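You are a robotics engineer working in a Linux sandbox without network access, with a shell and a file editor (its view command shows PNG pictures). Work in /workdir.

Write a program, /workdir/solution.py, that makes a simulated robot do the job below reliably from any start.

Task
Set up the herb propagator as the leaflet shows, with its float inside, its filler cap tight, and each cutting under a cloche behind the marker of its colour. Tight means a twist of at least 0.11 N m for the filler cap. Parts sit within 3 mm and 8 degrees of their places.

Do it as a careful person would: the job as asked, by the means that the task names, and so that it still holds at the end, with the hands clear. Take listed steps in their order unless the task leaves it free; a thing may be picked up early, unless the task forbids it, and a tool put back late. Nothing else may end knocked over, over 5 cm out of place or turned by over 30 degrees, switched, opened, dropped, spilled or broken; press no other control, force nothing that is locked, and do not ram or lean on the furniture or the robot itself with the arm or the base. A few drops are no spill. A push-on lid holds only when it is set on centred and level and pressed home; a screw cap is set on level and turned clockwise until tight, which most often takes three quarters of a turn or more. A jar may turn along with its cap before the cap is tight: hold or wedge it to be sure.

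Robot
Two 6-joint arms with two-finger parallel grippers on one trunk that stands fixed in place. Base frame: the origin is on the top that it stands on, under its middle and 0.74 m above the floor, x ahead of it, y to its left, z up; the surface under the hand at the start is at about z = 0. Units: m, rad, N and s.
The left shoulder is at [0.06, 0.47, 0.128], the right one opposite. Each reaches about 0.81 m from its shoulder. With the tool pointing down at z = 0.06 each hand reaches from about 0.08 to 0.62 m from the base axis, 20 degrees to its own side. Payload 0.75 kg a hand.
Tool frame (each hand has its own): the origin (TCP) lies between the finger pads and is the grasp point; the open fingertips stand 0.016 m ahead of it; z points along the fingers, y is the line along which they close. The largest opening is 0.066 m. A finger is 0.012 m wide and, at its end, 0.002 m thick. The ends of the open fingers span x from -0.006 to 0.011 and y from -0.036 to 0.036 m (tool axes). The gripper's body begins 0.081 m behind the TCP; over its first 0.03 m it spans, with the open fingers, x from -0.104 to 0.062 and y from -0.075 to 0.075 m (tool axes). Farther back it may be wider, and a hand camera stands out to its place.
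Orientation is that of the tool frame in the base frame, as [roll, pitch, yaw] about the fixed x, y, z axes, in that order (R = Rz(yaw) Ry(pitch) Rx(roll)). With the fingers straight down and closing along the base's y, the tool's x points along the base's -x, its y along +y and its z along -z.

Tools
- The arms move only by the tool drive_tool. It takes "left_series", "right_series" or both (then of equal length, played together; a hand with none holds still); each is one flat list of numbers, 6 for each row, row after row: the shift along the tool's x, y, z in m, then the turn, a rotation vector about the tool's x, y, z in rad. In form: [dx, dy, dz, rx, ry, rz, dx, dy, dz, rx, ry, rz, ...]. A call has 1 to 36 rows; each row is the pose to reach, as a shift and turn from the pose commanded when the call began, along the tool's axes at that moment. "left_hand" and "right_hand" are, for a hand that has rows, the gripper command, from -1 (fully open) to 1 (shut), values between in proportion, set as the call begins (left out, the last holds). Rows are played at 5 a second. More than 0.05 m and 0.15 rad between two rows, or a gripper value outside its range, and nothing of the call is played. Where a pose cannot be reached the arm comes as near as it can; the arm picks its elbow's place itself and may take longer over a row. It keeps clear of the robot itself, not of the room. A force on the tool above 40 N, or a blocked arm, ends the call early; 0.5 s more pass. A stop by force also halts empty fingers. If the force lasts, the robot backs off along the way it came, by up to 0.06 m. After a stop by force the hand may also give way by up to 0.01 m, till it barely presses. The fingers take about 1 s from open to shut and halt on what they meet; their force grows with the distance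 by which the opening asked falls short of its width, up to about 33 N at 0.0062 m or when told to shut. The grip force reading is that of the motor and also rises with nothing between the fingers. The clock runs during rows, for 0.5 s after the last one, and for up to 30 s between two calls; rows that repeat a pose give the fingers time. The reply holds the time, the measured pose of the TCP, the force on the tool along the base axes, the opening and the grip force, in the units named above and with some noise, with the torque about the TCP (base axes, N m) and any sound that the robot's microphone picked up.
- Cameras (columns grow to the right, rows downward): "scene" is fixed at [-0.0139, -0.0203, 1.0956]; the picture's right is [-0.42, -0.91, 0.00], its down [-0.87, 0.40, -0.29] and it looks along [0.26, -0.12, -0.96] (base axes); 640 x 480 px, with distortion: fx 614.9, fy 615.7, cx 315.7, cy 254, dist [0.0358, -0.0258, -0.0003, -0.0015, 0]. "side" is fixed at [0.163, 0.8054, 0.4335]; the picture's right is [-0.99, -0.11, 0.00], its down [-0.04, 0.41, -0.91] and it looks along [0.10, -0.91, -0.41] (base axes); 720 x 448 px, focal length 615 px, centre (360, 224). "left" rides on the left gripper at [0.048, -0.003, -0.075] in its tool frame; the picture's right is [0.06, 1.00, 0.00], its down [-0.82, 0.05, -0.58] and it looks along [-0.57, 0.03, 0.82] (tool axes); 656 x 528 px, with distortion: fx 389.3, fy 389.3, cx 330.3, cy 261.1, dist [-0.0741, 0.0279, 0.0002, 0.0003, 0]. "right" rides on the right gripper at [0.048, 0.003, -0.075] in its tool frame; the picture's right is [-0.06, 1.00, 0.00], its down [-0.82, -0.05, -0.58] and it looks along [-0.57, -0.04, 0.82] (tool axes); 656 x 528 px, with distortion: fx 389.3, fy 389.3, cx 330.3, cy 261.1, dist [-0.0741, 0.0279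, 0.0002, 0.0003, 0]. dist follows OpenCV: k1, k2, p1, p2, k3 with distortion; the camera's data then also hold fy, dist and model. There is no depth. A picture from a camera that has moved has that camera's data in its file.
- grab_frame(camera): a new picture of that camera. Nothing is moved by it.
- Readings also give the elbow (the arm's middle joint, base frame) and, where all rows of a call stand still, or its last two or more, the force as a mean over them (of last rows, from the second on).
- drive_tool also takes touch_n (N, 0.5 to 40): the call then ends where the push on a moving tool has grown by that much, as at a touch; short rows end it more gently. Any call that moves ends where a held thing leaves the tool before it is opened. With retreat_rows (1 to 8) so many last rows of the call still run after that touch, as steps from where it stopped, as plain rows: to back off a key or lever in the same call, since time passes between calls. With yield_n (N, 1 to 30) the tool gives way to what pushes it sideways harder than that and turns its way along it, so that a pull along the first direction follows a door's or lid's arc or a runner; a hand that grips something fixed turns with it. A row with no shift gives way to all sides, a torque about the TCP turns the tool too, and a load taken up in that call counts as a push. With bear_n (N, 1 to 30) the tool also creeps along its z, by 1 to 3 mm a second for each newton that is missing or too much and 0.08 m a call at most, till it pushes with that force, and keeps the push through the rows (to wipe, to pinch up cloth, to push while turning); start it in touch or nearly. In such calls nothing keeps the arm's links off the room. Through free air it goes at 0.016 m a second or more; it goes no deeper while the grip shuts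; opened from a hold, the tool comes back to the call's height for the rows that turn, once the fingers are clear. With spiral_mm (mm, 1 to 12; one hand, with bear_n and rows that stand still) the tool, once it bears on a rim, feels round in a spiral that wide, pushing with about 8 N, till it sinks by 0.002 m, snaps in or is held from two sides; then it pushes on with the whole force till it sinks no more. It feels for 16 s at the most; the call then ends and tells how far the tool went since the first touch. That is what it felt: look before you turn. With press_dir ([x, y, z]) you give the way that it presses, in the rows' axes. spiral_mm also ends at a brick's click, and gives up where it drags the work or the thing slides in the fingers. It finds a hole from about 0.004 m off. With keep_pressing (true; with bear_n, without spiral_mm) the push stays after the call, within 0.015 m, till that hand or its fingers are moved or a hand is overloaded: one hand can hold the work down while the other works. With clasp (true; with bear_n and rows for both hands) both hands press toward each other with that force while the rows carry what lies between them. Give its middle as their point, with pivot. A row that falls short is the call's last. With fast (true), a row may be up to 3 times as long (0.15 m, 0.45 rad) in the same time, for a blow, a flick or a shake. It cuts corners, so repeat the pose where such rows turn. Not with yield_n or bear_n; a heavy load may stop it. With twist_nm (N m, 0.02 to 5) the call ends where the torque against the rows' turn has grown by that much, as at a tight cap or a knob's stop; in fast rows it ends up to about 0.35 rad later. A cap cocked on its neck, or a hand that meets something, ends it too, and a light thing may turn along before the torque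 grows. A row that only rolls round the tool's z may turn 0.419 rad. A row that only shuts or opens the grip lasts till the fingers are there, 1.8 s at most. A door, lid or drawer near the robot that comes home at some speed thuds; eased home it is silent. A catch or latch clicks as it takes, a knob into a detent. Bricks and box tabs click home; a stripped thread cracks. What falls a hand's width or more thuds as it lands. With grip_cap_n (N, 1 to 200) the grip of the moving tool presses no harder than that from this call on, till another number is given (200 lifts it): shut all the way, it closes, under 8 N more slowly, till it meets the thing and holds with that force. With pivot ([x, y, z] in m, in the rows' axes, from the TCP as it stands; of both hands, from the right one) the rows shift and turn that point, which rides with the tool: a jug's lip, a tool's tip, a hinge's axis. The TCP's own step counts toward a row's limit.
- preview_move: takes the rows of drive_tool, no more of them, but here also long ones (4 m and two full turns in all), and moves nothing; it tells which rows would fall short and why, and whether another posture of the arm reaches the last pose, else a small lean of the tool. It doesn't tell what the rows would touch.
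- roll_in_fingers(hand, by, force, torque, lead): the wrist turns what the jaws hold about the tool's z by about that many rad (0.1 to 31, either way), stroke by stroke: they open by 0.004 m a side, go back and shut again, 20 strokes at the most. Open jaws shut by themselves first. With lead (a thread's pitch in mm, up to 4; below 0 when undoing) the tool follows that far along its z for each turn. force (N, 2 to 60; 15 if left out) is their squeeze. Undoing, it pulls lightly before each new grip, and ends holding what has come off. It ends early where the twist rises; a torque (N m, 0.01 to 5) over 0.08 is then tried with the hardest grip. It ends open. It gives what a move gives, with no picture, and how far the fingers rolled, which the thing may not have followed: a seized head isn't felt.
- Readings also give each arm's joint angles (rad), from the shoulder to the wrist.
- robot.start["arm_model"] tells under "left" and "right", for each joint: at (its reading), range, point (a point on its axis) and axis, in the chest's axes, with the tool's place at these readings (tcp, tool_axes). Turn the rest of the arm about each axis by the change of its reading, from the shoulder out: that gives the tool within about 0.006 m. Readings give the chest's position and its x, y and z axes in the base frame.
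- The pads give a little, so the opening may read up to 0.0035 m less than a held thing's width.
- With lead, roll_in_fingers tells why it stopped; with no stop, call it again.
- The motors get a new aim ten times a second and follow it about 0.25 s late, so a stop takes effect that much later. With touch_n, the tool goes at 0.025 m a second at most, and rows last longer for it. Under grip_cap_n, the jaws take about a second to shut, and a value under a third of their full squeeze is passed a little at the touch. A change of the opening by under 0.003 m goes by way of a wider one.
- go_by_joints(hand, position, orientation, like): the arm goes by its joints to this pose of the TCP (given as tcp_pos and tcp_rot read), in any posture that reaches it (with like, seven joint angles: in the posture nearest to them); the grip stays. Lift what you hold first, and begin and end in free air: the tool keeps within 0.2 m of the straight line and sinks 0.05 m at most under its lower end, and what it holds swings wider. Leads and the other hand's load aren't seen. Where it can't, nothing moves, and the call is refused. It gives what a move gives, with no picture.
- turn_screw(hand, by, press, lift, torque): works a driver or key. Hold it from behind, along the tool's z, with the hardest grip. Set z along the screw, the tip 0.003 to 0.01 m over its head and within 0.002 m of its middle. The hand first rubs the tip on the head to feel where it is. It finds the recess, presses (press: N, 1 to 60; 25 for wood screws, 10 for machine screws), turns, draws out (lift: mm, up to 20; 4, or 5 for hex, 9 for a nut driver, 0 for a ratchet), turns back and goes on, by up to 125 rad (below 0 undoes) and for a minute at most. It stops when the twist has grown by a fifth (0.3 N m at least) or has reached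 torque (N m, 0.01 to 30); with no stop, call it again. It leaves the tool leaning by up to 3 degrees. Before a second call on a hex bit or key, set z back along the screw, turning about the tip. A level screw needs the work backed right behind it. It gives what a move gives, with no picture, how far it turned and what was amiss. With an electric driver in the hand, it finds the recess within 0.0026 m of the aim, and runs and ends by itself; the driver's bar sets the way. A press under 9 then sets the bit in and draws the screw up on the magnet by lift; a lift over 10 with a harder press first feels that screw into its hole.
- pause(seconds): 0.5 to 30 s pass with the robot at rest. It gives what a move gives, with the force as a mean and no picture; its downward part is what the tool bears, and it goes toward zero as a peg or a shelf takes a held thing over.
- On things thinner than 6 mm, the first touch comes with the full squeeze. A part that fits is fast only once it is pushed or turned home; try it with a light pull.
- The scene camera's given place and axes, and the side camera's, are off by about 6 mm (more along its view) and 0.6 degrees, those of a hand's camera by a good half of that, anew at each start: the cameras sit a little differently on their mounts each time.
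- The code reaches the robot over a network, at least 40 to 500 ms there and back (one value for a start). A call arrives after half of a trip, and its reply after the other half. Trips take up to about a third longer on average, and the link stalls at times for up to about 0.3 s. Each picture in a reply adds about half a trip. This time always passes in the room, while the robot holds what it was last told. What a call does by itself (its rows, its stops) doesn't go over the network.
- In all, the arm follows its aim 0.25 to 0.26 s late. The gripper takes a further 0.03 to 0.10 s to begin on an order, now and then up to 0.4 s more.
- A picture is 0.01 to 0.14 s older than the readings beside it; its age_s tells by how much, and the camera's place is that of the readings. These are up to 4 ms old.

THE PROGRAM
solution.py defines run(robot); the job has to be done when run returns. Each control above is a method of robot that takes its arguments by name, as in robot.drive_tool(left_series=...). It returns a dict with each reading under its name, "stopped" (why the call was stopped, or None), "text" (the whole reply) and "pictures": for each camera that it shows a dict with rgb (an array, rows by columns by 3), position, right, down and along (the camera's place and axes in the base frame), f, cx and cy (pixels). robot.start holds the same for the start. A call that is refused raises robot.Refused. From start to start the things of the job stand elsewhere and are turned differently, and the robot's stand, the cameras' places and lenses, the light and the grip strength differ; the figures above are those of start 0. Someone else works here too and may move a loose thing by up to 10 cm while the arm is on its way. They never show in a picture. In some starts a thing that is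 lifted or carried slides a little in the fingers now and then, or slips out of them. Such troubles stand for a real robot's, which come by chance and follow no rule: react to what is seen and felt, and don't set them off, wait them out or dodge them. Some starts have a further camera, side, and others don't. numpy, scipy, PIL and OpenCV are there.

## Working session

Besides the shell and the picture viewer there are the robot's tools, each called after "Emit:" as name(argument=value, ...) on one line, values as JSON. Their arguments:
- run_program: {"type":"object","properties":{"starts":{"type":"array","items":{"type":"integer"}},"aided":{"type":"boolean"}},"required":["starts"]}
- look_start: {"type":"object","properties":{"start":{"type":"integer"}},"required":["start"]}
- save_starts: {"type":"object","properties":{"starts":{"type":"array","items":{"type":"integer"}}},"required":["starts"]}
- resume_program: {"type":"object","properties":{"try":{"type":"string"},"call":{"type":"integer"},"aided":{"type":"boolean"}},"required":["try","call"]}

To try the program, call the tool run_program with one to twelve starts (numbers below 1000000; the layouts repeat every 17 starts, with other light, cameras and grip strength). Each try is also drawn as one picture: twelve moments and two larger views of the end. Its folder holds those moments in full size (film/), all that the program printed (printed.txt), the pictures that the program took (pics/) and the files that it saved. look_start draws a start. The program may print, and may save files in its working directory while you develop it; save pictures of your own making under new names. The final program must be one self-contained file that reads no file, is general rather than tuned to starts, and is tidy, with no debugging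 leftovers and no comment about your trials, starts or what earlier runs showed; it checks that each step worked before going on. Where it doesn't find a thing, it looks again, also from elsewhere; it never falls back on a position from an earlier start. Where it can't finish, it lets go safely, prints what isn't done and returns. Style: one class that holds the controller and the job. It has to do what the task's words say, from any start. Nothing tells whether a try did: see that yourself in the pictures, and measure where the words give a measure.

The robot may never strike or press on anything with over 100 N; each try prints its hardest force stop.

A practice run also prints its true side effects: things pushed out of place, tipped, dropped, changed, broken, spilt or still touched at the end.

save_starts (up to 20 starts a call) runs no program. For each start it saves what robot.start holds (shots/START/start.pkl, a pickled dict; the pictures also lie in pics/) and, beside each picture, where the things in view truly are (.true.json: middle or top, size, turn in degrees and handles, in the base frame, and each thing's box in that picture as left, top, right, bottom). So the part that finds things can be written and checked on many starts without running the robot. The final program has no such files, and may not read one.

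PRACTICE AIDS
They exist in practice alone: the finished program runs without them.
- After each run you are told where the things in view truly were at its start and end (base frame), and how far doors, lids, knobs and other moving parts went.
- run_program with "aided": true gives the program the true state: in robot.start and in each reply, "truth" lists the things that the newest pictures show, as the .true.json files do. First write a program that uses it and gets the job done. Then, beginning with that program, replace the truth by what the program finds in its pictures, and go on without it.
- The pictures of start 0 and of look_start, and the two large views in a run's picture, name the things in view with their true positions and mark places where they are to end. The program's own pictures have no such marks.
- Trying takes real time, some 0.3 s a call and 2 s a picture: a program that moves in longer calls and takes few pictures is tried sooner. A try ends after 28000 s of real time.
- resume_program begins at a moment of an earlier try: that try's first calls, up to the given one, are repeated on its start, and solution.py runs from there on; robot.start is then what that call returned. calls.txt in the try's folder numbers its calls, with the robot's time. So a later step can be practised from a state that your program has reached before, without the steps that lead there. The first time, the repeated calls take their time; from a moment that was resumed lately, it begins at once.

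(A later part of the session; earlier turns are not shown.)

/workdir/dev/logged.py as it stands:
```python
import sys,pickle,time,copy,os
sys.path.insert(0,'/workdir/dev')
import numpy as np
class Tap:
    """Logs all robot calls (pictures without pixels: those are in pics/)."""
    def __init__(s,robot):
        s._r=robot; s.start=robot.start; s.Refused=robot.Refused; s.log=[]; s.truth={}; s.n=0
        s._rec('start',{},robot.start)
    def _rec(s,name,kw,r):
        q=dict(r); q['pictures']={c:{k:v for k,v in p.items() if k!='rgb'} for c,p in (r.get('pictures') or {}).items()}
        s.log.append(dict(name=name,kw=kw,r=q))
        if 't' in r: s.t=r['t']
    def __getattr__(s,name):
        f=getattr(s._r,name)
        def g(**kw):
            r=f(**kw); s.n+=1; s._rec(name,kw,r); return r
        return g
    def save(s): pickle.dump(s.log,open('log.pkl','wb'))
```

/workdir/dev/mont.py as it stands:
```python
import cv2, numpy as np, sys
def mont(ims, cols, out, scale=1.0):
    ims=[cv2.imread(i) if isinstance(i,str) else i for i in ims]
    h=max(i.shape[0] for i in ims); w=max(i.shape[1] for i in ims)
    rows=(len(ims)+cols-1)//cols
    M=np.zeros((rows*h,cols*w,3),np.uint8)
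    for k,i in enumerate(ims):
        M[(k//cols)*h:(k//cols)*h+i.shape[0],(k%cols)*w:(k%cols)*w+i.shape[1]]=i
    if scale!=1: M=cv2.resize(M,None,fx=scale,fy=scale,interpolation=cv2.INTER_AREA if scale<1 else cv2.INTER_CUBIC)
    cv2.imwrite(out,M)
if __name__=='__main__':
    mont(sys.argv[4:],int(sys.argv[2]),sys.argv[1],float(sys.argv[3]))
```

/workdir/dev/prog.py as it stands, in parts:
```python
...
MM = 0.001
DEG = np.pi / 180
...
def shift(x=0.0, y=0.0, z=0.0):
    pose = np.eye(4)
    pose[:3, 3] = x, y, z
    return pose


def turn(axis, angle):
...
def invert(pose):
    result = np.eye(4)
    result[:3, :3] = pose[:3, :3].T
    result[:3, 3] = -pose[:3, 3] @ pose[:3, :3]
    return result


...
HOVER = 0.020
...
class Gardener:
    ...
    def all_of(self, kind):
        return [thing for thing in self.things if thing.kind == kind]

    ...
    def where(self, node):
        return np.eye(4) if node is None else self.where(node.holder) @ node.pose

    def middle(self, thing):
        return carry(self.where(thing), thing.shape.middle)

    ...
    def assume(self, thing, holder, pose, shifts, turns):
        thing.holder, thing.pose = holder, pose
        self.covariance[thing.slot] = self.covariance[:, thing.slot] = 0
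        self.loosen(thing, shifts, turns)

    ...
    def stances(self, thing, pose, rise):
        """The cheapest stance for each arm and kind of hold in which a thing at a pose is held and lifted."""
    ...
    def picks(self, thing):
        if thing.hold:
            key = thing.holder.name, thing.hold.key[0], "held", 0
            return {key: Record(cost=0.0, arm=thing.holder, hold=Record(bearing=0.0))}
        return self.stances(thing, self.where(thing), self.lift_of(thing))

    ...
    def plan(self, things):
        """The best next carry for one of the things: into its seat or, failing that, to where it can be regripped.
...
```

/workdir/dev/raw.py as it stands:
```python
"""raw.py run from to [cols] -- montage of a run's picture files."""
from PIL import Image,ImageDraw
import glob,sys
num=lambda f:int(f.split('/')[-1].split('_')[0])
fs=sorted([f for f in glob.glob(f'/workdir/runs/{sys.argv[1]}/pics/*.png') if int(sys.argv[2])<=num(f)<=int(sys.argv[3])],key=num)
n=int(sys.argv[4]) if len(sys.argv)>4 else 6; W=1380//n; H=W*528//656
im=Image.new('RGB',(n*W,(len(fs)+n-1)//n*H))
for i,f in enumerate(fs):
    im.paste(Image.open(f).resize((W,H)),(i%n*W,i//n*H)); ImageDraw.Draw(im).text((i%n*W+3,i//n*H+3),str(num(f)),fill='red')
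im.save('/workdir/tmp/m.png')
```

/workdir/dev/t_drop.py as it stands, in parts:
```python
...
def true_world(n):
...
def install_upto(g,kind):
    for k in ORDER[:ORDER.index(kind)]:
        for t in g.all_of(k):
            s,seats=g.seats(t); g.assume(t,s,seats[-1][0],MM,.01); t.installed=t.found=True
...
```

```bash
cd /workdir/dev && ls ../tmp/world*; cat > t_1017.py <<'EOF'
from t_drop import *
g=true_world(1017); install_upto(g,'marker')
L=g.things[0]
if not L.found:
    W=pickle.load(open('/workdir/tmp/world0.pkl','rb')); g.assume(L,None,W[0],MM,.01); L.found=True
red,blue,yel=g.all_of('marker')
s,seats=g.seats(yel); g.assume(yel,s,seats[0][0],MM,.01); yel.installed=True
show=lambda d:sorted((k,round(float(v.cost),1)) for k,v in d.items())
print(g.middle(g.deck),g.middle(red))
for yaw in (145,):
  P=shift(.272,-.225,.024)@turn('z',yaw*DEG)@turn('y',66*DEG)@shift(*-blue.shape.middle)
  g.assume(blue,None,P,MM,.01); blue.carried=True
  print('picks',show(g.picks(blue)))
  s,seats=g.seats(blue)
  for seat,c in seats[:1]: print('places',show(g.stances(blue,g.where(s)@seat,blue.halts[0]+HOVER)))
  print('red picks',show(g.picks(red)))
  for t in (blue,red,blue):
    if t.installed: continue
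    for _ in range(4):
      try: p=g.plan([t])
      except RuntimeError as e: print(e); break
      print(t.name,p.arm.name,p.hold.key,p.cost,p.final,p.support and p.support.name)
      g.assume(t,p.support,invert(g.where(p.support))@p.goal,MM,.01)
      if p.final: t.installed=True; break
EOF
timeout 550 python t_1017.py
```

```text
../tmp/world0.pkl
../tmp/world1.pkl
../tmp/world10.pkl
../tmp/world11.pkl
../tmp/world12.pkl
../tmp/world13.pkl
../tmp/world15.pkl
../tmp/world16.pkl
../tmp/world2.pkl
../tmp/world3.pkl
../tmp/world5.pkl
../tmp/world7.pkl
../tmp/world8.pkl
[0.181 0.048 0.075] [ 0.24  -0.224  0.034]
picks [(('right', 0, -120, 0), 9.0), (('right', 0, -110, 0), 6.5), (('right', 0, -100, 0), 2.9), (('right', 0, 90, 1), 3.1), (('right', 0, 100, 1), 3.0), (('right', 0, 110, 1), 3.2)]
places [(('left', 0, -30, 1), 2.3), (('left', 0, -20, 1), 2.1), (('left', 0, -10, 1), 2.1), (('left', 0, 0, 0), 2.9), (('left', 0, 0, 1), 2.1), (('left', 0, 10, 0), 2.8), (('left', 0, 10, 1), 2.1), (('left', 0, 20, 0), 2.5), (('left', 0, 20, 1), 3.0), (('left', 0, 30, 0), 2.5), (('left', 1, -30, 0), 2.6), (('left', 1, -20, 0), 1.7), (('left', 1, -20, 1), 0.9), (('left', 1, -10, 0), 1.1), (('left', 1, -10, 1), 0.4), (('left', 1, 0, 0), 0.6), (('left', 1, 0, 1), 0.5), (('left', 1, 10, 0), 0.5), (('left', 1, 10, 1), 1.1), (('left', 1, 20, 0), 0.7), (('left', 1, 20, 1), 1.9), (('left', 1, 30, 0), 1.0), (('left', 1, 30, 1), 2.8), (('left', 1, 40, 0), 1.5), (('left', 1, 50, 0), 1.8), (('left', 2, -30, 0), 3.3), (('left', 2, -20, 0), 2.3), (('left', 2, -20, 1), 1.6), (('left', 2, -10, 0), 1.7), (('left', 2, -10, 1), 1.0), (('left', 2, 0, 0), 1.0), (('left', 2, 0, 1), 1.0), (('left', 2, 10, 0), 1.0), (('left', 2, 10, 1), 1.5), (('left', 2, 20, 0), 1.3), (('left', 2, 20, 1), 2.3), (('left',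 2, 30, 0), 1.7), (('left', 2, 30, 1), 3.1), (('left', 2, 40, 0), 2.1), (('left', 2, 50, 0), 2.4), (('left', 3, -30, 0), 2.4), (('left', 3, -20, 0), 1.6), (('left', 3, -20, 1), 1.5), (('left', 3, -10, 0), 1.1), (('left', 3, -10, 1), 1.0), (('left', 3, 0, 0), 0.9), (('left', 3, 0, 1), 1.2), (('left', 3, 10, 0), 1.1), (('left', 3, 10, 1), 2.1), (('left', 3, 20, 0), 1.4), (('left', 3, 20, 1), 3.0), (('left', 3, 30, 0), 1.7), (('left', 3, 30, 1), 4.0), (('left', 3, 40, 0), 2.0), (('left', 3, 50, 0), 2.3), (('right', 0, -30, 0), 2.3), (('right', 0, -20, 0), 2.1), (('right', 0, -10, 0), 2.1), (('right', 0, 0, 0), 3.1), (('right', 0, 10, 1), 2.8), (('right', 0, 20, 1), 2.6), (('right', 0, 30, 1), 2.6), (('right', 1, -30, 0), 2.6), (('right', 1, -20, 0), 1.7), (('right', 1, -10, 0), 1.2), (('right', 1, 0, 0), 1.6), (('right', 1, 0, 1), 1.4), (('right', 1, 10, 1), 1.3), (('right', 1, 20, 1), 1.9), (('right', 1, 30, 1), 2.8), (('right', 2, -30, 0), 3.3), (('right', 2, -20, 0), 2.3), (('right', 2, -10, 0), 1.9), (('right', 2, 10, 1), 1.7), (('right', 2, 20, 1), 2.3), (('right', 2, 30, 1), 3.1), (('right', 3, -30, 0), 2.4), (('right', 3, -20, 0), 1.6), (('right', 3, -10, 0), 1.5), (('right', 3, 0, 1), 2.1), (('right', 3, 10, 1), 2.3), (('right', 3, 20, 1), 3.0), (('right', 3, 30, 1), 4.0)]
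red picks [(('left', 0, -50, 0), 9.0), (('right', 0, -60, 1), 8.3), (('right', 0, -50, 1), 7.8), (('right', 0, -40, 1), 4.4), (('right', 0, -30, 1), 2.5), (('right', 0, -20, 0), 3.1), (('right', 0, -20, 1), 2.2), (('right', 0, -10, 0), 2.6), (('right', 0, -10, 1), 2.1), (('right', 0, 0, 0), 2.3), (('right', 0, 0, 1), 2.2), (('right', 0, 10, 0), 2.2), (('right', 0, 10, 1), 2.3), (('right', 0, 20, 0), 2.1), (('right', 0, 20, 1), 2.5), (('right', 0, 30, 0), 2.5), (('right', 0, 30, 1), 2.8), (('right', 0, 40, 0), 2.6), (('right', 0, 50, 0), 2.7), (('right', 1, -60, 1), 6.6), (('right', 1, -50, 1), 6.4), (('right', 1, -40, 1), 3.0), (('right', 1, -30, 0), 1.7), (('right', 1, -30, 1), 1.0), (('right', 1, -20, 0), 1.2), (('right', 1, -20, 1), 0.8), (('right', 1, -10, 0), 0.9), (('right', 1, -10, 1), 0.7), (('right', 1, 0, 0), 1.0), (('right', 1, 0, 1), 0.5), (('right', 1, 10, 0), 1.1), (('right', 1, 10, 1), 0.6), (('right', 1, 20, 0), 1.4), (('right', 1, 20, 1), 0.9), (('right', 1, 30, 0), 1.5), (('right', 1, 30, 1), 1.2), (('right', 1, 40, 0), 1.6), (('right', 1, 40, 1), 1.3), (('right', 1, 50, 0), 1.5), (('right', 1, 50, 1), 1.4), (('right', 2, -60, 1), 6.9), (('right', 2, -50, 1), 6.7), (('right', 2, -40, 1), 3.2), (('right', 2, -30, 0), 2.5), (('right', 2, -30, 1), 1.3), (('right', 2, -20, 0), 1.9), (('right', 2, -20, 1), 1.1), (('right', 2, -10, 0), 1.6), (('right', 2, -10, 1), 0.9), (('right', 2, 0, 0), 1.4), (('right', 2, 0, 1), 0.8), (('right', 2, 10, 0), 1.7), (('right', 2, 10, 1), 1.1), (('right', 2, 20, 0), 1.9), (('right', 2, 20, 1), 1.4), (('right', 2, 30, 0), 1.9), (('right', 2, 30, 1), 1.7), (('right', 2, 40, 0), 2.0), (('right', 2, 40, 1), 1.8), (('right', 2, 50, 0), 1.9), (('right', 2, 50, 1), 2.0), (('right', 2, 60, 0), 3.8), (('right', 2, 60, 1), 4.4), (('right',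 3, -60, 1), 6.9), (('right', 3, -50, 1), 6.8), (('right', 3, -40, 1), 3.4), (('right', 3, -30, 0), 2.1), (('right', 3, -30, 1), 1.5), (('right', 3, -20, 0), 1.4), (('right', 3, -20, 1), 1.4), (('right', 3, -10, 0), 1.0), (('right', 3, -10, 1), 1.4), (('right', 3, 0, 0), 1.1), (('right', 3, 0, 1), 1.4), (('right', 3, 10, 0), 1.5), (('right', 3, 10, 1), 1.6), (('right', 3, 20, 0), 1.7), (('right', 3, 20, 1), 1.9), (('right', 3, 30, 0), 1.8), (('right', 3, 30, 1), 2.0), (('right', 3, 40, 0), 1.7), (('right', 3, 40, 1), 1.9), (('right', 3, 50, 0), 1.7), (('right', 3, 50, 1), 2.1)]
no hand can bring the blue marker to its place
red marker right (1, 0, 1) 0.9517911765582772 True deck
blue marker right (0, -30, 0) 5.048200109938746 True deck
```

```bash
cd /workdir && for r in 1018 1023; do ls runs/051_start$r/pics | grep png | sort -n | tail -n 52 | tr '\n' ' '; echo; done; cat dev/sol_relay.py; cat dev/sol_trial.py
```

```text
785_right.png 788_right.png 790_right.png 794_left.png 798_left.png 810_left.png 813_left.png 819_left.png 835_left.png 840_left.png 845_left.png 847_left.png 853_right.png 857_right.png 873_right.png 875_right.png 877_right.png 879_right.png 882_right.png 884_right.png 897_right.png 902_right.png 905_right.png 914_right.png 920_right.png 922_right.png 928_right.png 931_right.png 944_right.png 947_right.png 951_right.png 958_right.png 963_right.png 965_right.png 970_right.png 975_right.png 982_right.png 984_right.png 987_right.png 990_right.png 1004_right.png 1008_right.png 1014_right.png 1028_right.png 1033_right.png 1035_right.png 1039_right.png 1041_right.png 1043_right.png 1045_right.png 1047_right.png 1049_right.png 
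711_right.png 717_right.png 719_right.png 721_right.png 723_right.png 730_left.png 733_left.png 745_left.png 748_left.png 754_left.png 770_left.png 779_left.png 784_left.png 786_left.png 792_right.png 794_right.png 806_right.png 810_right.png 814_right.png 827_right.png 832_right.png 834_right.png 839_right.png 843_right.png 847_right.png 851_right.png 854_right.png 858_right.png 861_right.png 866_right.png 880_right.png 883_right.png 887_right.png 894_right.png 900_right.png 902_right.png 907_right.png 909_right.png 921_right.png 925_right.png 928_right.png 935_right.png 940_right.png 942_right.png 946_right.png 948_right.png 950_right.png 952_right.png 953_right.png 955_right.png 958_right.png 960_right.png 
import sys; sys.path.insert(0,'/workdir/dev')
from trial import *
import trial as T
def move(g,t,which,pick=lambda k:True,pose_ok=lambda P:True):
    for attempt in range(4):
        try:
            g.clear_hands(); g.survey([t]); g.face_markers()
            picks={k:v for k,v in g.picks(t).items() if t.hold or pick(k)}
            for stand,poses in g.stopovers(t):
                if stand is not which: continue
                plans=[p for P in poses if pose_ok(P) for p in g.carries(t,picks,g.stances(t,P,.03),stand,0,False)]
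                if plans: break
            else: print('no plan',t.name); return
            p=min(plans,key=cost_of); g.say(' PLAN',t.name,p.arm.name,getattr(p.hold,'key','HELD'),which and which.name)
            if not p.arm.gauged: g.study(p.arm,g.trough,4)
            if not t.hold:
                with g.trying(g.where(t)@p.hold.pose): g.fetch(p.arm,t,p.hold)
            with g.trying(p.goal@invert(t.pose)): g.deliver(p.arm,p.support,p.goal)
            t.confirmed=False; g.survey([t]); print('ok',t.name,which and which.name,f3(g.middle(t),1000,0),'tilt %.0f'%np.degrees(angle_between(g.where(t)[:3,2],Z))); return
        except RuntimeError as e: print('fail',e); g.say(' TROUBLE',e)
real=Traced.work
def work(g):
    real(g); Traced.stop_after=None
    for t in g.all_of('marker')[::2]:
        move(g,t,None); move(g,t,g.tray)
    c=min(g.all_of('cloche'),key=lambda t:g.middle(t)[1]); lying=lambda P:abs(P[2,2])<.5
    move(g,c,None,lambda k:k[1]==0,lying)
    axis=g.where(c)[:3,2]
    move(g,c,None,lambda k:k[1]==1 and abs(k[2])>60,lambda P:lying(P) and .8<P[:3,2]@axis)
    move(g,c,None,lambda k:k[1]==0,lambda P:not lying(P))
Traced.work=work
def run(robot):
    trial(robot,stop_after='deck')
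import sys; sys.path.insert(0,'/workdir/dev')
from trial import *
def run(robot):
    trial(robot)
```

```bash
cd /workdir/dev && python raw.py 051_start1018 853 990 6 && cp ../tmp/m.png ../tmp/m1.png && python raw.py 051_start1023 834 883 4
```

```text
(no output)
```

View /workdir/tmp/m1.png

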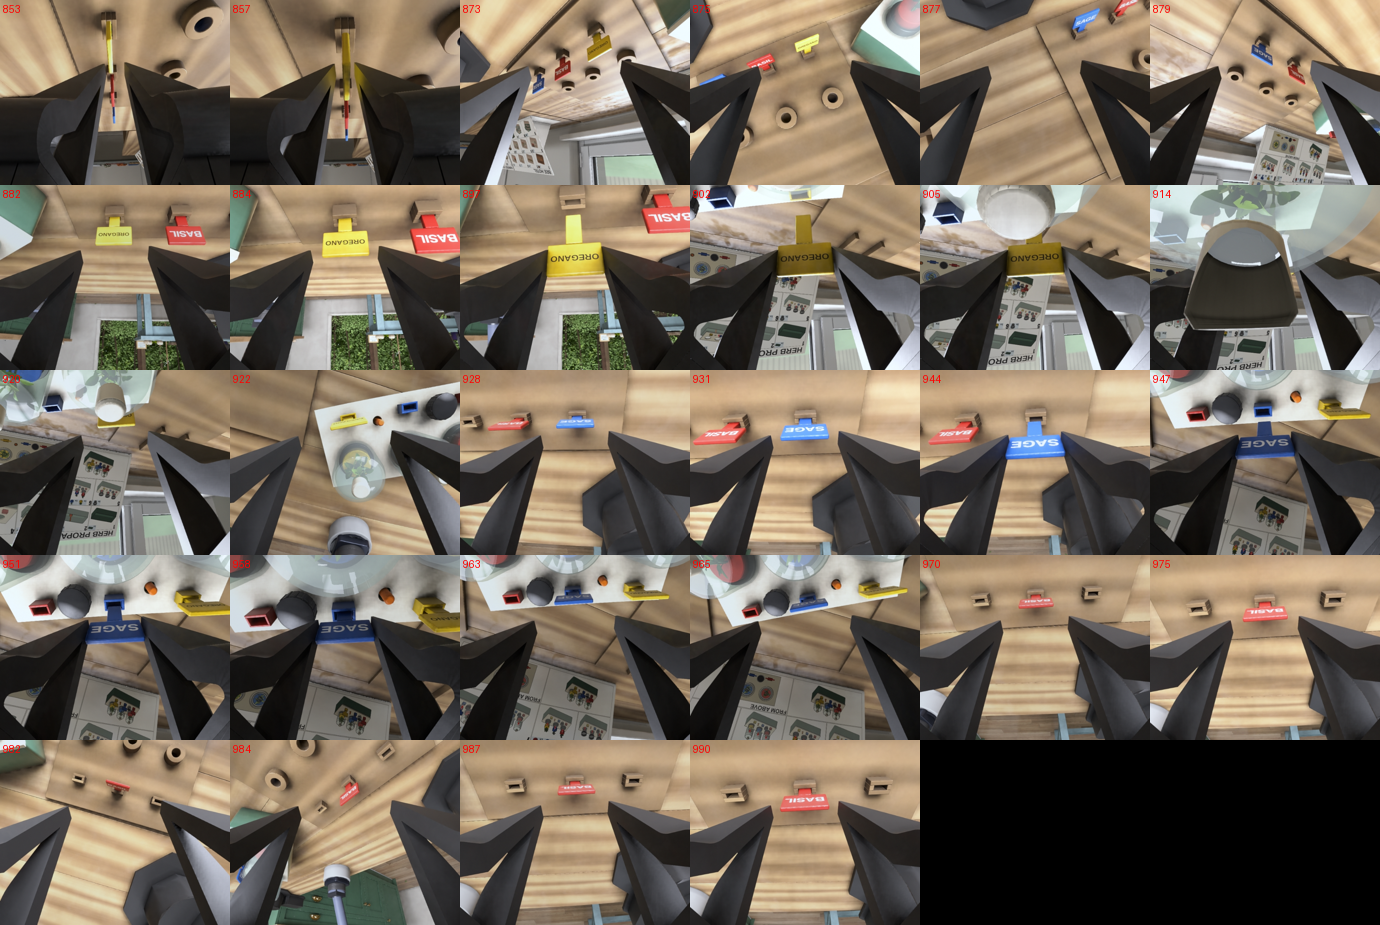

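View /workdir/tmp/m.png

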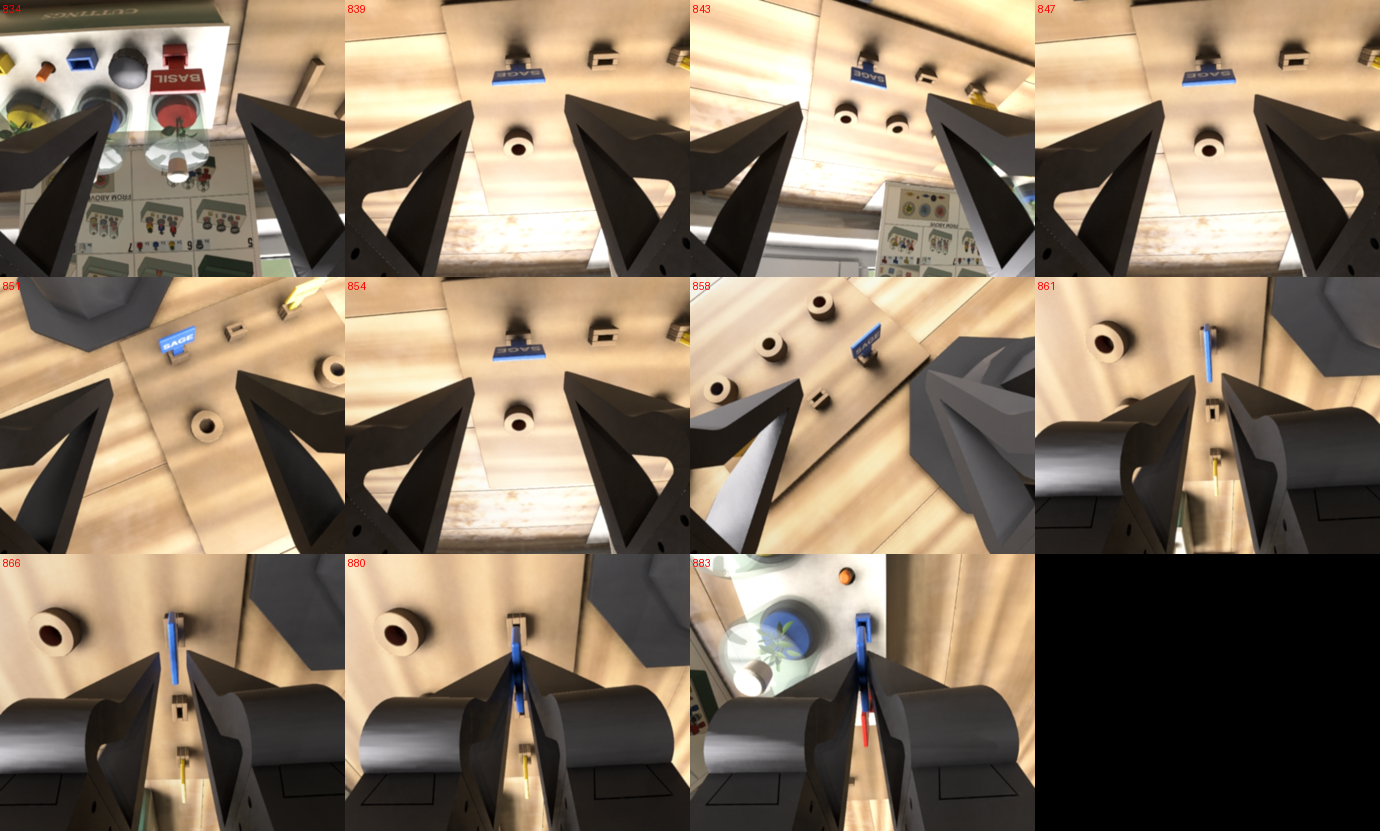

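```bash
cd /workdir/dev && cat tools.py; cat trial.py; cat ../runs/051_start1023/pics/839_right.json | head -c 900
```

```text
import sys,pickle,json,glob,time,cv2,numpy as np
sys.path.insert(0,'/workdir/dev')
import os,importlib.util
if os.environ.get('PROG'):
    _s=importlib.util.spec_from_file_location('prog',f"/workdir/runs/{os.environ['PROG']}/prog_used.py"); sys.modules['prog']=importlib.util.module_from_spec(_s); _s.loader.exec_module(sys.modules['prog'])
import prog
from prog import *
from mont import mont
np.set_printoptions(precision=3,suppress=True,linewidth=170)
NAMES={'stoneware trough':'trough','level float':'float','pot deck':'deck','net pot':'pot','basil cutting':'red cutting','sage cutting':'blue cutting','oregano cutting':'yellow cutting',
 'basil marker':'red marker','sage marker':'blue marker','oregano marker':'yellow marker','cloche':'cloche','filler cap':'cap'}
def truth_of(layout):
    out=[]
    for n in (layout%17,layout%17+17):
        for f in glob.glob(f'/workdir/shots/{n}/pics/*.true.json'):
            for x in json.load(open(f))['things']:
                if not any(o['name']==x['name'] and norm(np.subtract(o['centre'],x['centre']))<0.03 for o in out): out.append(x)
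    return out
def truth_start(n):
    out=[]
    for f in glob.glob(f'/workdir/shots/{n}/pics/*.true.json'):
        for x in json.load(open(f))['things']:
            if not any(o['name']==x['name'] and norm(np.subtract(o['centre'],x['centre']))<0.03 for o in out): out.append(x)
    return out
def errors(g,truth):
    res={}
    for i,t in enumerate(g.things):
        if not t.found: continue
        c=[x for x in truth if NAMES.get(x['name'])==t.name]
        if c:
            x=min(c,key=lambda x:norm(g.middle(t)-x['centre'])); P=g.where(t)
            res[i]=(g.middle(t)-x['centre']-(P[:3,2]*.0035 if t.kind=='deck' else 0), np.degrees(angle_between(P[:3,2],Z))-x['tilt'], (np.degrees(np.arctan2(P[1,0],P[0,0]))-x['yaw']+180)%360-180)
    return res
def overlay(g,view,scale=2,rgb=None):
    im=np.ascontiguousarray((view.rgb if rgb is None else rgb)[:,:,::-1].astype(np.uint8)); im=cv2.resize(im,None,fx=scale,fy=scale,interpolation=cv2.INTER_CUBIC)
    for t in g.things:
        if not t.found: continue
        pose=g.relative(view.camera,t)[0]
        if carry(pose,t.shape.middle)[2]<0.02: continue
        e=visible_edges(view,t.shape,pose,g.bodies(view.camera,[t]))
        col=(0,255,0) if any(t is s for s in getattr(view,'seen',[])) else (255,0,255)
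        for p in pixels(view,e.spots): cv2.circle(im,tuple(int(round(v)) for v in (p+.5)*scale-.5),1,col,-1)
    return im
def load_log(run):
    run=run if run.startswith('/') else f'/workdir/runs/{run}'
    L=pickle.load(open(run+'/log.pkl','rb'))
    files=[f for f in sorted(glob.glob(run+'/pics/*.png'),key=lambda f:int(f.split('/')[-1].split('_')[0])) if not f.split('/')[-1].startswith('000_')]
    k=0
    for e in L:
        for c,p in e['r']['pictures'].items():
            if e['name']=='start': p['file']=f'{run}/pics/000_{c}.png'
            else: p['file']=files[k] if k<len(files) else None; k+=1
    return L
def origin(run):
    import os
    f=f'/workdir/runs/{run}/resumed'
    return origin(open(f).read().split('/')[3]) if os.path.exists(f) else run
def with_rgb(r):
    return {**r,'pictures':{c:{**p,'rgb':cv2.imread(p['file'])[:,:,::-1]} for c,p in r['pictures'].items()}}
class Replay:
    def __init__(s,run): s.L=load_log(run); s.start=with_rgb(load_log(origin(run))[0]['r'])
    def grab_frame(s,camera): return with_rgb(s.cur['r'])
    def frames(s,g):
        for e in s.L[1:]:
            if e['name']=='grab_frame':
                s.cur=e; c=e['kw']['camera']
                yield g.scene if c=='scene' else g.arms[c=='right'].camera
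            elif 'left_tcp_pos' in e['r']:
                for a in g.arms: g.read_arm(a,e['r'])
SURVEYS=['009_start0']+[f'010_start{n}' for n in (1,2,3,5,7,8,10,11,12,13,15,16)]
def fit_picture(view,fit,size=500,pad=15):
    seen=carry(fit.pose,fit.edges.points); P=pixels(view,spots_of(seen))
    lo=np.maximum(P.min(0)-pad,0).astype(int); hi=np.minimum(P.max(0)+pad,view.size).astype(int); k=size/(hi-lo).max()
    im=cv2.resize(np.ascontiguousarray(view.rgb[lo[1]:hi[1],lo[0]:hi[0],::-1]).astype(np.uint8),None,fx=k,fy=k,interpolation=cv2.INTER_CUBIC)
    for p,m in zip(P,fit.matched): cv2.circle(im,tuple(int(round(v)) for v in (p-lo+.5)*k-.5),1,(255,255,0) if m else (255,0,255),-1)
    cv2.putText(im,f'{fit.share:.2f} s{fit.surprise:.0f} e{fit.edges.exposed:.2f}',(3,14),0,0.5,(0,0,255),1)
    return im
class Spy(Gardener):
    def measure(s,view,thing,*a,**k):
        f=super().measure(view,thing,*a,**k)
        if not hasattr(s,'fits'): s.fits=[]
        if f: s.fits.append((view,thing,f))
        return f
"""Dev harness: traces the program into trace.txt, snapshots its state for resume_program."""
import sys,pickle,time,os,traceback,copy
sys.path.insert(0,'/workdir/dev')
from tools import *
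from logged import Tap
def f3(v,k=1000,n=1): return '['+' '.join(f'{x*k:.{n}f}' for x in np.ravel(v))+']'
class Traced(Gardener):
    until=1e18; dumps={}; out=None; truth=None; stop_after=None; fits=None
    def say(s,*a):
        r=s.robot
        print(f'{r.n:4d} {getattr(r,"t",0):6.1f}',*a,file=Traced.out,flush=True)
    def snapshot(s,tag):
        if isinstance(s.robot,Tap):
            d={k:v for k,v in s.__dict__.items() if k not in('robot','fits')}
            os.makedirs('state',exist_ok=True); pickle.dump(d,open(f'state/{s.robot.n}.pkl','wb'))
        s.say('== SNAP',tag,f'cpu {time.process_time():.0f}')
    def call(s,control,**kw):
        r=super().call(control,**kw); s.last=r
        snd=[l for l in r['text'].split('\n') if 'sound' in l.lower() or 'heard' in l.lower()]
        if r['stopped'] or snd or control not in('drive_tool','go_by_joints'): s.say('  !',control,r['stopped'],snd,r.get('fingers rolled',''))
        return r
    def measure(s,view,thing,*a,**k):
        f=super().measure(view,thing,*a,**k)
        if f: view.__dict__.setdefault('fits',[]).append((thing,f))
        return f
    def look(s,camera,subject=None):
        before=None if subject is None else s.where(subject)
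        ix=lambda n:None if n is None else [n is m for m in s.nodes].index(True)
        K=('pose','offsets','joints','opening','found','confirmed','installed','carried','well_votes','slopes','gauged')
        Traced.dumps[s.robot.n+1]=dict(cam=ix(camera),subject=ix(subject),cov=s.covariance.copy(),fix=[p for _,p in s.fixtures],nodes=[dict({k:copy.copy(getattr(n,k)) for k in K if hasattr(n,k)},holder=ix(n.holder),load=ix(getattr(n,'load',None))) for n in s.nodes])
        v=super().look(camera,subject); s.views=getattr(s,'views',0)+1
        if Traced.fits is not None: Traced.fits.append((s.robot.n,v,subject)); v.picture=overlay(s,v,1)
        tr=s.robot.log[-1]['r'].get('truth'); E=errors(s,tr['things'] if isinstance(tr,dict) else tr) if tr else {}
        txt=''
        for t,f in getattr(v,'fits',[]):
            if t is subject or t is s.deck or t is s.trough or (f.plain and not f.good):
                txt+=f' {t.name}:{f.share:.2f}/s{f.surprise:.0f}/e{f.edges.exposed:.2f}{"" if f.good else "X"}'
        if subject is not None:
            i=[t is subject for t in s.things].index(True); d=s.where(subject)@invert(before)
            txt+=' chg'+f3(carry(d,s.middle(subject))-s.middle(subject))+f' tilt{np.degrees(angle_between(s.where(subject)[:3,2],Z)):.1f}'
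            if i in E: txt+=' ERR'+f3(E[i][0])+f'{E[i][1]:.0f}'
        s.say(f'  look#{s.views}',camera.name,txt); return v
    def step(s,arm,tool,*a,**k):
        try: return super().step(arm,tool,*a,**k)
        finally:
            W=s.where(arm); s.say('    step',arm.name[0],'z%.1f'%(W[2,3]*1e3),'miss',f3(W[:3,3]-tool[:3,3]),'%.1f'%np.degrees(norm(between(W,tool)[3:])),'F',f3(s.last[arm.name+'_force'],1),'w%.1f'%(arm.opening*1e3),'g%.0f'%s.last[arm.name+'_grasp_force'])
    def advance(s,arm,goal,*a,**k):
        r=super().advance(arm,goal,*a,**k); s.say('   advance left %.1f'%(r*1e3)); return r
    def travel(s,arm,*a,**k):
        r=super().travel(arm,*a,**k); s.say('   travel',arm.name[0],f3(s.where(arm)[:3,3],1000,0),'w%.1f'%(arm.opening*1e3)); return r
    def set_fingers(s,arm,opening,**k):
        r=super().set_fingers(arm,opening,**k); s.say('   fingers %.1f -> %.1f'%(opening*1e3,arm.opening*1e3),'g%.0f'%s.last[arm.name+'_grasp_force']); return r
    def plan(s,things):
        p=super().plan(things); s.say(' PLAN',p.thing.name,p.arm.name,getattr(p.hold,'key','HELD'),'%.1f'%p.cost,'seat' if p.support else 'TABLE',f3(s.middle(p.thing),1000,0)); return p
    def survey(s,needed):
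        r=super().survey(needed); M=[t.name for t in s.things if not t.found],[t.name for t in s.things[1:] if t.found and not t.confirmed]
        if any(M): s.say(' SURVEY missing, doubt',*M)
    def verify(s,thing,*a):
        try: return super().verify(thing,*a)
        finally:
            sup=s.seats(thing)[0]; P=s.relative(sup,thing)[0]
            s.say(' VERIFY',thing.name,thing.installed,f3(P[:3,3]),'rot',f3(between(np.eye(4),P)[3:],57.3))
    def clear_hands(s):
        s.snapshot(s.undone()[0][0]); prog.print=lambda *a:(s.say(' TROUBLE',*a),isinstance(s.robot,Tap) and 'Setback' not in a[0] and print(a[0][:50])); return super().clear_hands()
    def undone(s):
        U=super().undone()
        if time.time()>Traced.until: return []
        return [] if Traced.stop_after and U and Traced.stop_after in U[0][0] else U
def go_on(g):
    real=g.command_anew; n=[0]
    def skip(*a):
        n[0]+=1
        if n[0]==2: del g.command_anew
    g.command_anew=skip; g.work()
def grade(T):
    """Worst offsets from the truth list."""
    by=lambda n:[x for x in T if NAMES.get(x['name'])==n]; out=[]
    if not by('deck') or not by('trough'): return 'no deck in view'
    def rel(x,ref):
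        d=(np.array(x['centre'])-ref['centre'])*1e3; return turn('z',-ref['yaw']*DEG)[:3,:3]@d
    D,TR=by('deck')[0],by('trough')[0]
    want=[('deck',TR,(0,0,41)),('float',TR,(37.5,-30,15)),('cap',D,(-37.5,-34,13))]
    for c,x in STATIONS.items(): want+=[('pot',D,(x,19,-16)),(c+' cutting',D,(x,19,19)),('cloche',D,(x,19,39)),(c+' marker',D,(x,-40,22))]
    for n,ref,p in want:
        e,tilt=min([(norm(rel(x,ref)-p),x['tilt']) for x in by(n)],default=(999,0))
        if e>2 or tilt>5: out.append(f'{n} {e:.1f}/{tilt}')
    return ', '.join(out) or 'all within 2 mm'
def trial(robot,state=None,todo=None,stop_after=None):
    robot=Tap(robot); Traced.out=open('trace.txt','w'); Traced.stop_after=stop_after
    os.system('cp /workdir/dev/prog.py prog_used.py')
    try:
        if state:
            Traced.until=time.time()+600
            g=Traced.__new__(Traced); g.__dict__.update(pickle.load(open(state,'rb'))); g.robot=robot; open('resumed','w').write(state); [t.__dict__.update(f.__dict__) for t,f in zip(g.things,make_kit())]; (todo or go_on)(g)
        else:
            Traced.until=time.time()+3000; g=Traced(robot); g.work()
        if 'truth' in robot.start: print('GRADE',grade(robot.grab_frame(camera='scene')['truth']))
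        print('time %.0f calls %d cpu %.0f'%(robot.t,robot.n,time.process_time()))
    finally: robot.save(); pickle.dump(Traced.dumps,open('looks.pkl','wb'))
class Rerun:
    """Gives the logged replies again, whatever is asked."""
    class Refused(Exception): pass
    def __init__(s,run,until=None):
        s.L=load_log(run); s.start=with_rgb(s.L[0]['r']) if os.path.exists(f'/workdir/runs/{run}/pics/000_scene.png') else None; s.n=0; s.log=s.L[:1]; s.until=until
    def __getattr__(s,name):
        if name=='t': raise AttributeError
        def g(**kw):
            if s.n==s.until or s.n+1>=len(s.L): raise KeyboardInterrupt
            s.n+=1; e=s.L[s.n]; s.log.append(e)
            if e['name']!=name: print('diverged at',s.n); raise KeyboardInterrupt
            if 't' in e['r']: s.t=e['r']['t']
            return with_rgb(e['r'])
        return g
def rerun(run,snap,until,todo=go_on):
    """Replays a try offline from a snapshot; gives the controller at call `until`."""
    if snap is None: snap=max(int(f[:-4]) for f in os.listdir(f'/workdir/runs/{run}/state') if int(f[:-4])<until)
    r=Rerun(run,until); r.n=snap; Traced.out=open('/workdir/tmp/trace.txt','w'); Traced.fits=[]
    g=Traced.__new__(Traced); g.__dict__.update(pickle.load(open(f'/workdir/runs/{run}/state/{snap}.pkl','rb'))); g.robot=r
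    try: todo(g)
    except KeyboardInterrupt: pass
    return g

def looks(run,pick=lambda n,name:True):
    """Gives (call, controller, camera, subject, truth) before each recorded look, with the present code."""
    r=Replay(run); g=Traced(r); D=pickle.load(open(f'/workdir/runs/{run}/looks.pkl','rb')); Traced.out=open('/workdir/tmp/trace.txt','w')
    for n,d in D.items():
        subject=None if d['subject'] is None else g.nodes[d['subject']]
        if n>=len(r.L) or not pick(n,subject.name if subject else ''): continue
        for node,v in zip(g.nodes,d['nodes']):
            node.__dict__.update({k:copy.copy(x) for k,x in v.items() if k!='load'}); node.holder=None if v['holder'] is None else g.nodes[v['holder']]
            if hasattr(node,'offsets'): node.load=None if v['load'] is None else g.nodes[v['load']]
        for t in g.things: t.hold=any(t is a.load for a in g.arms) or None
        if 'gauged' not in d['nodes'][1]:
            for a in g.arms: a.gauged=g.trough.installed
        g.covariance=d['cov'].copy(); g.fixtures=list(zip(FIXTURES+[b.holders for b in BOARDS],d['fix']))
        r.cur=r.L[n]; r.log=[r.L[n]]; r.n=n; T=r.L[n]['r'].get('truth')
        yield n,g,g.nodes[d['cam']],subject,(T['things'] if isinstance(T,dict) else T)
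{"position": [0.1708, -0.4094, 0.1923], "right": [0.0877, 0.9956, -0.0354], "down": [0.8061, -0.05, 0.5896], "along": [0.5852, -0.0803, -0.8069], "f": 389.3, "cx": 330.3, "cy": 261.1, "fy": 389.3, "dist": [-0.0741, 0.0279, 0.0002, 0.0003, 0], "model": "radial", "age_s": 0.048}
```

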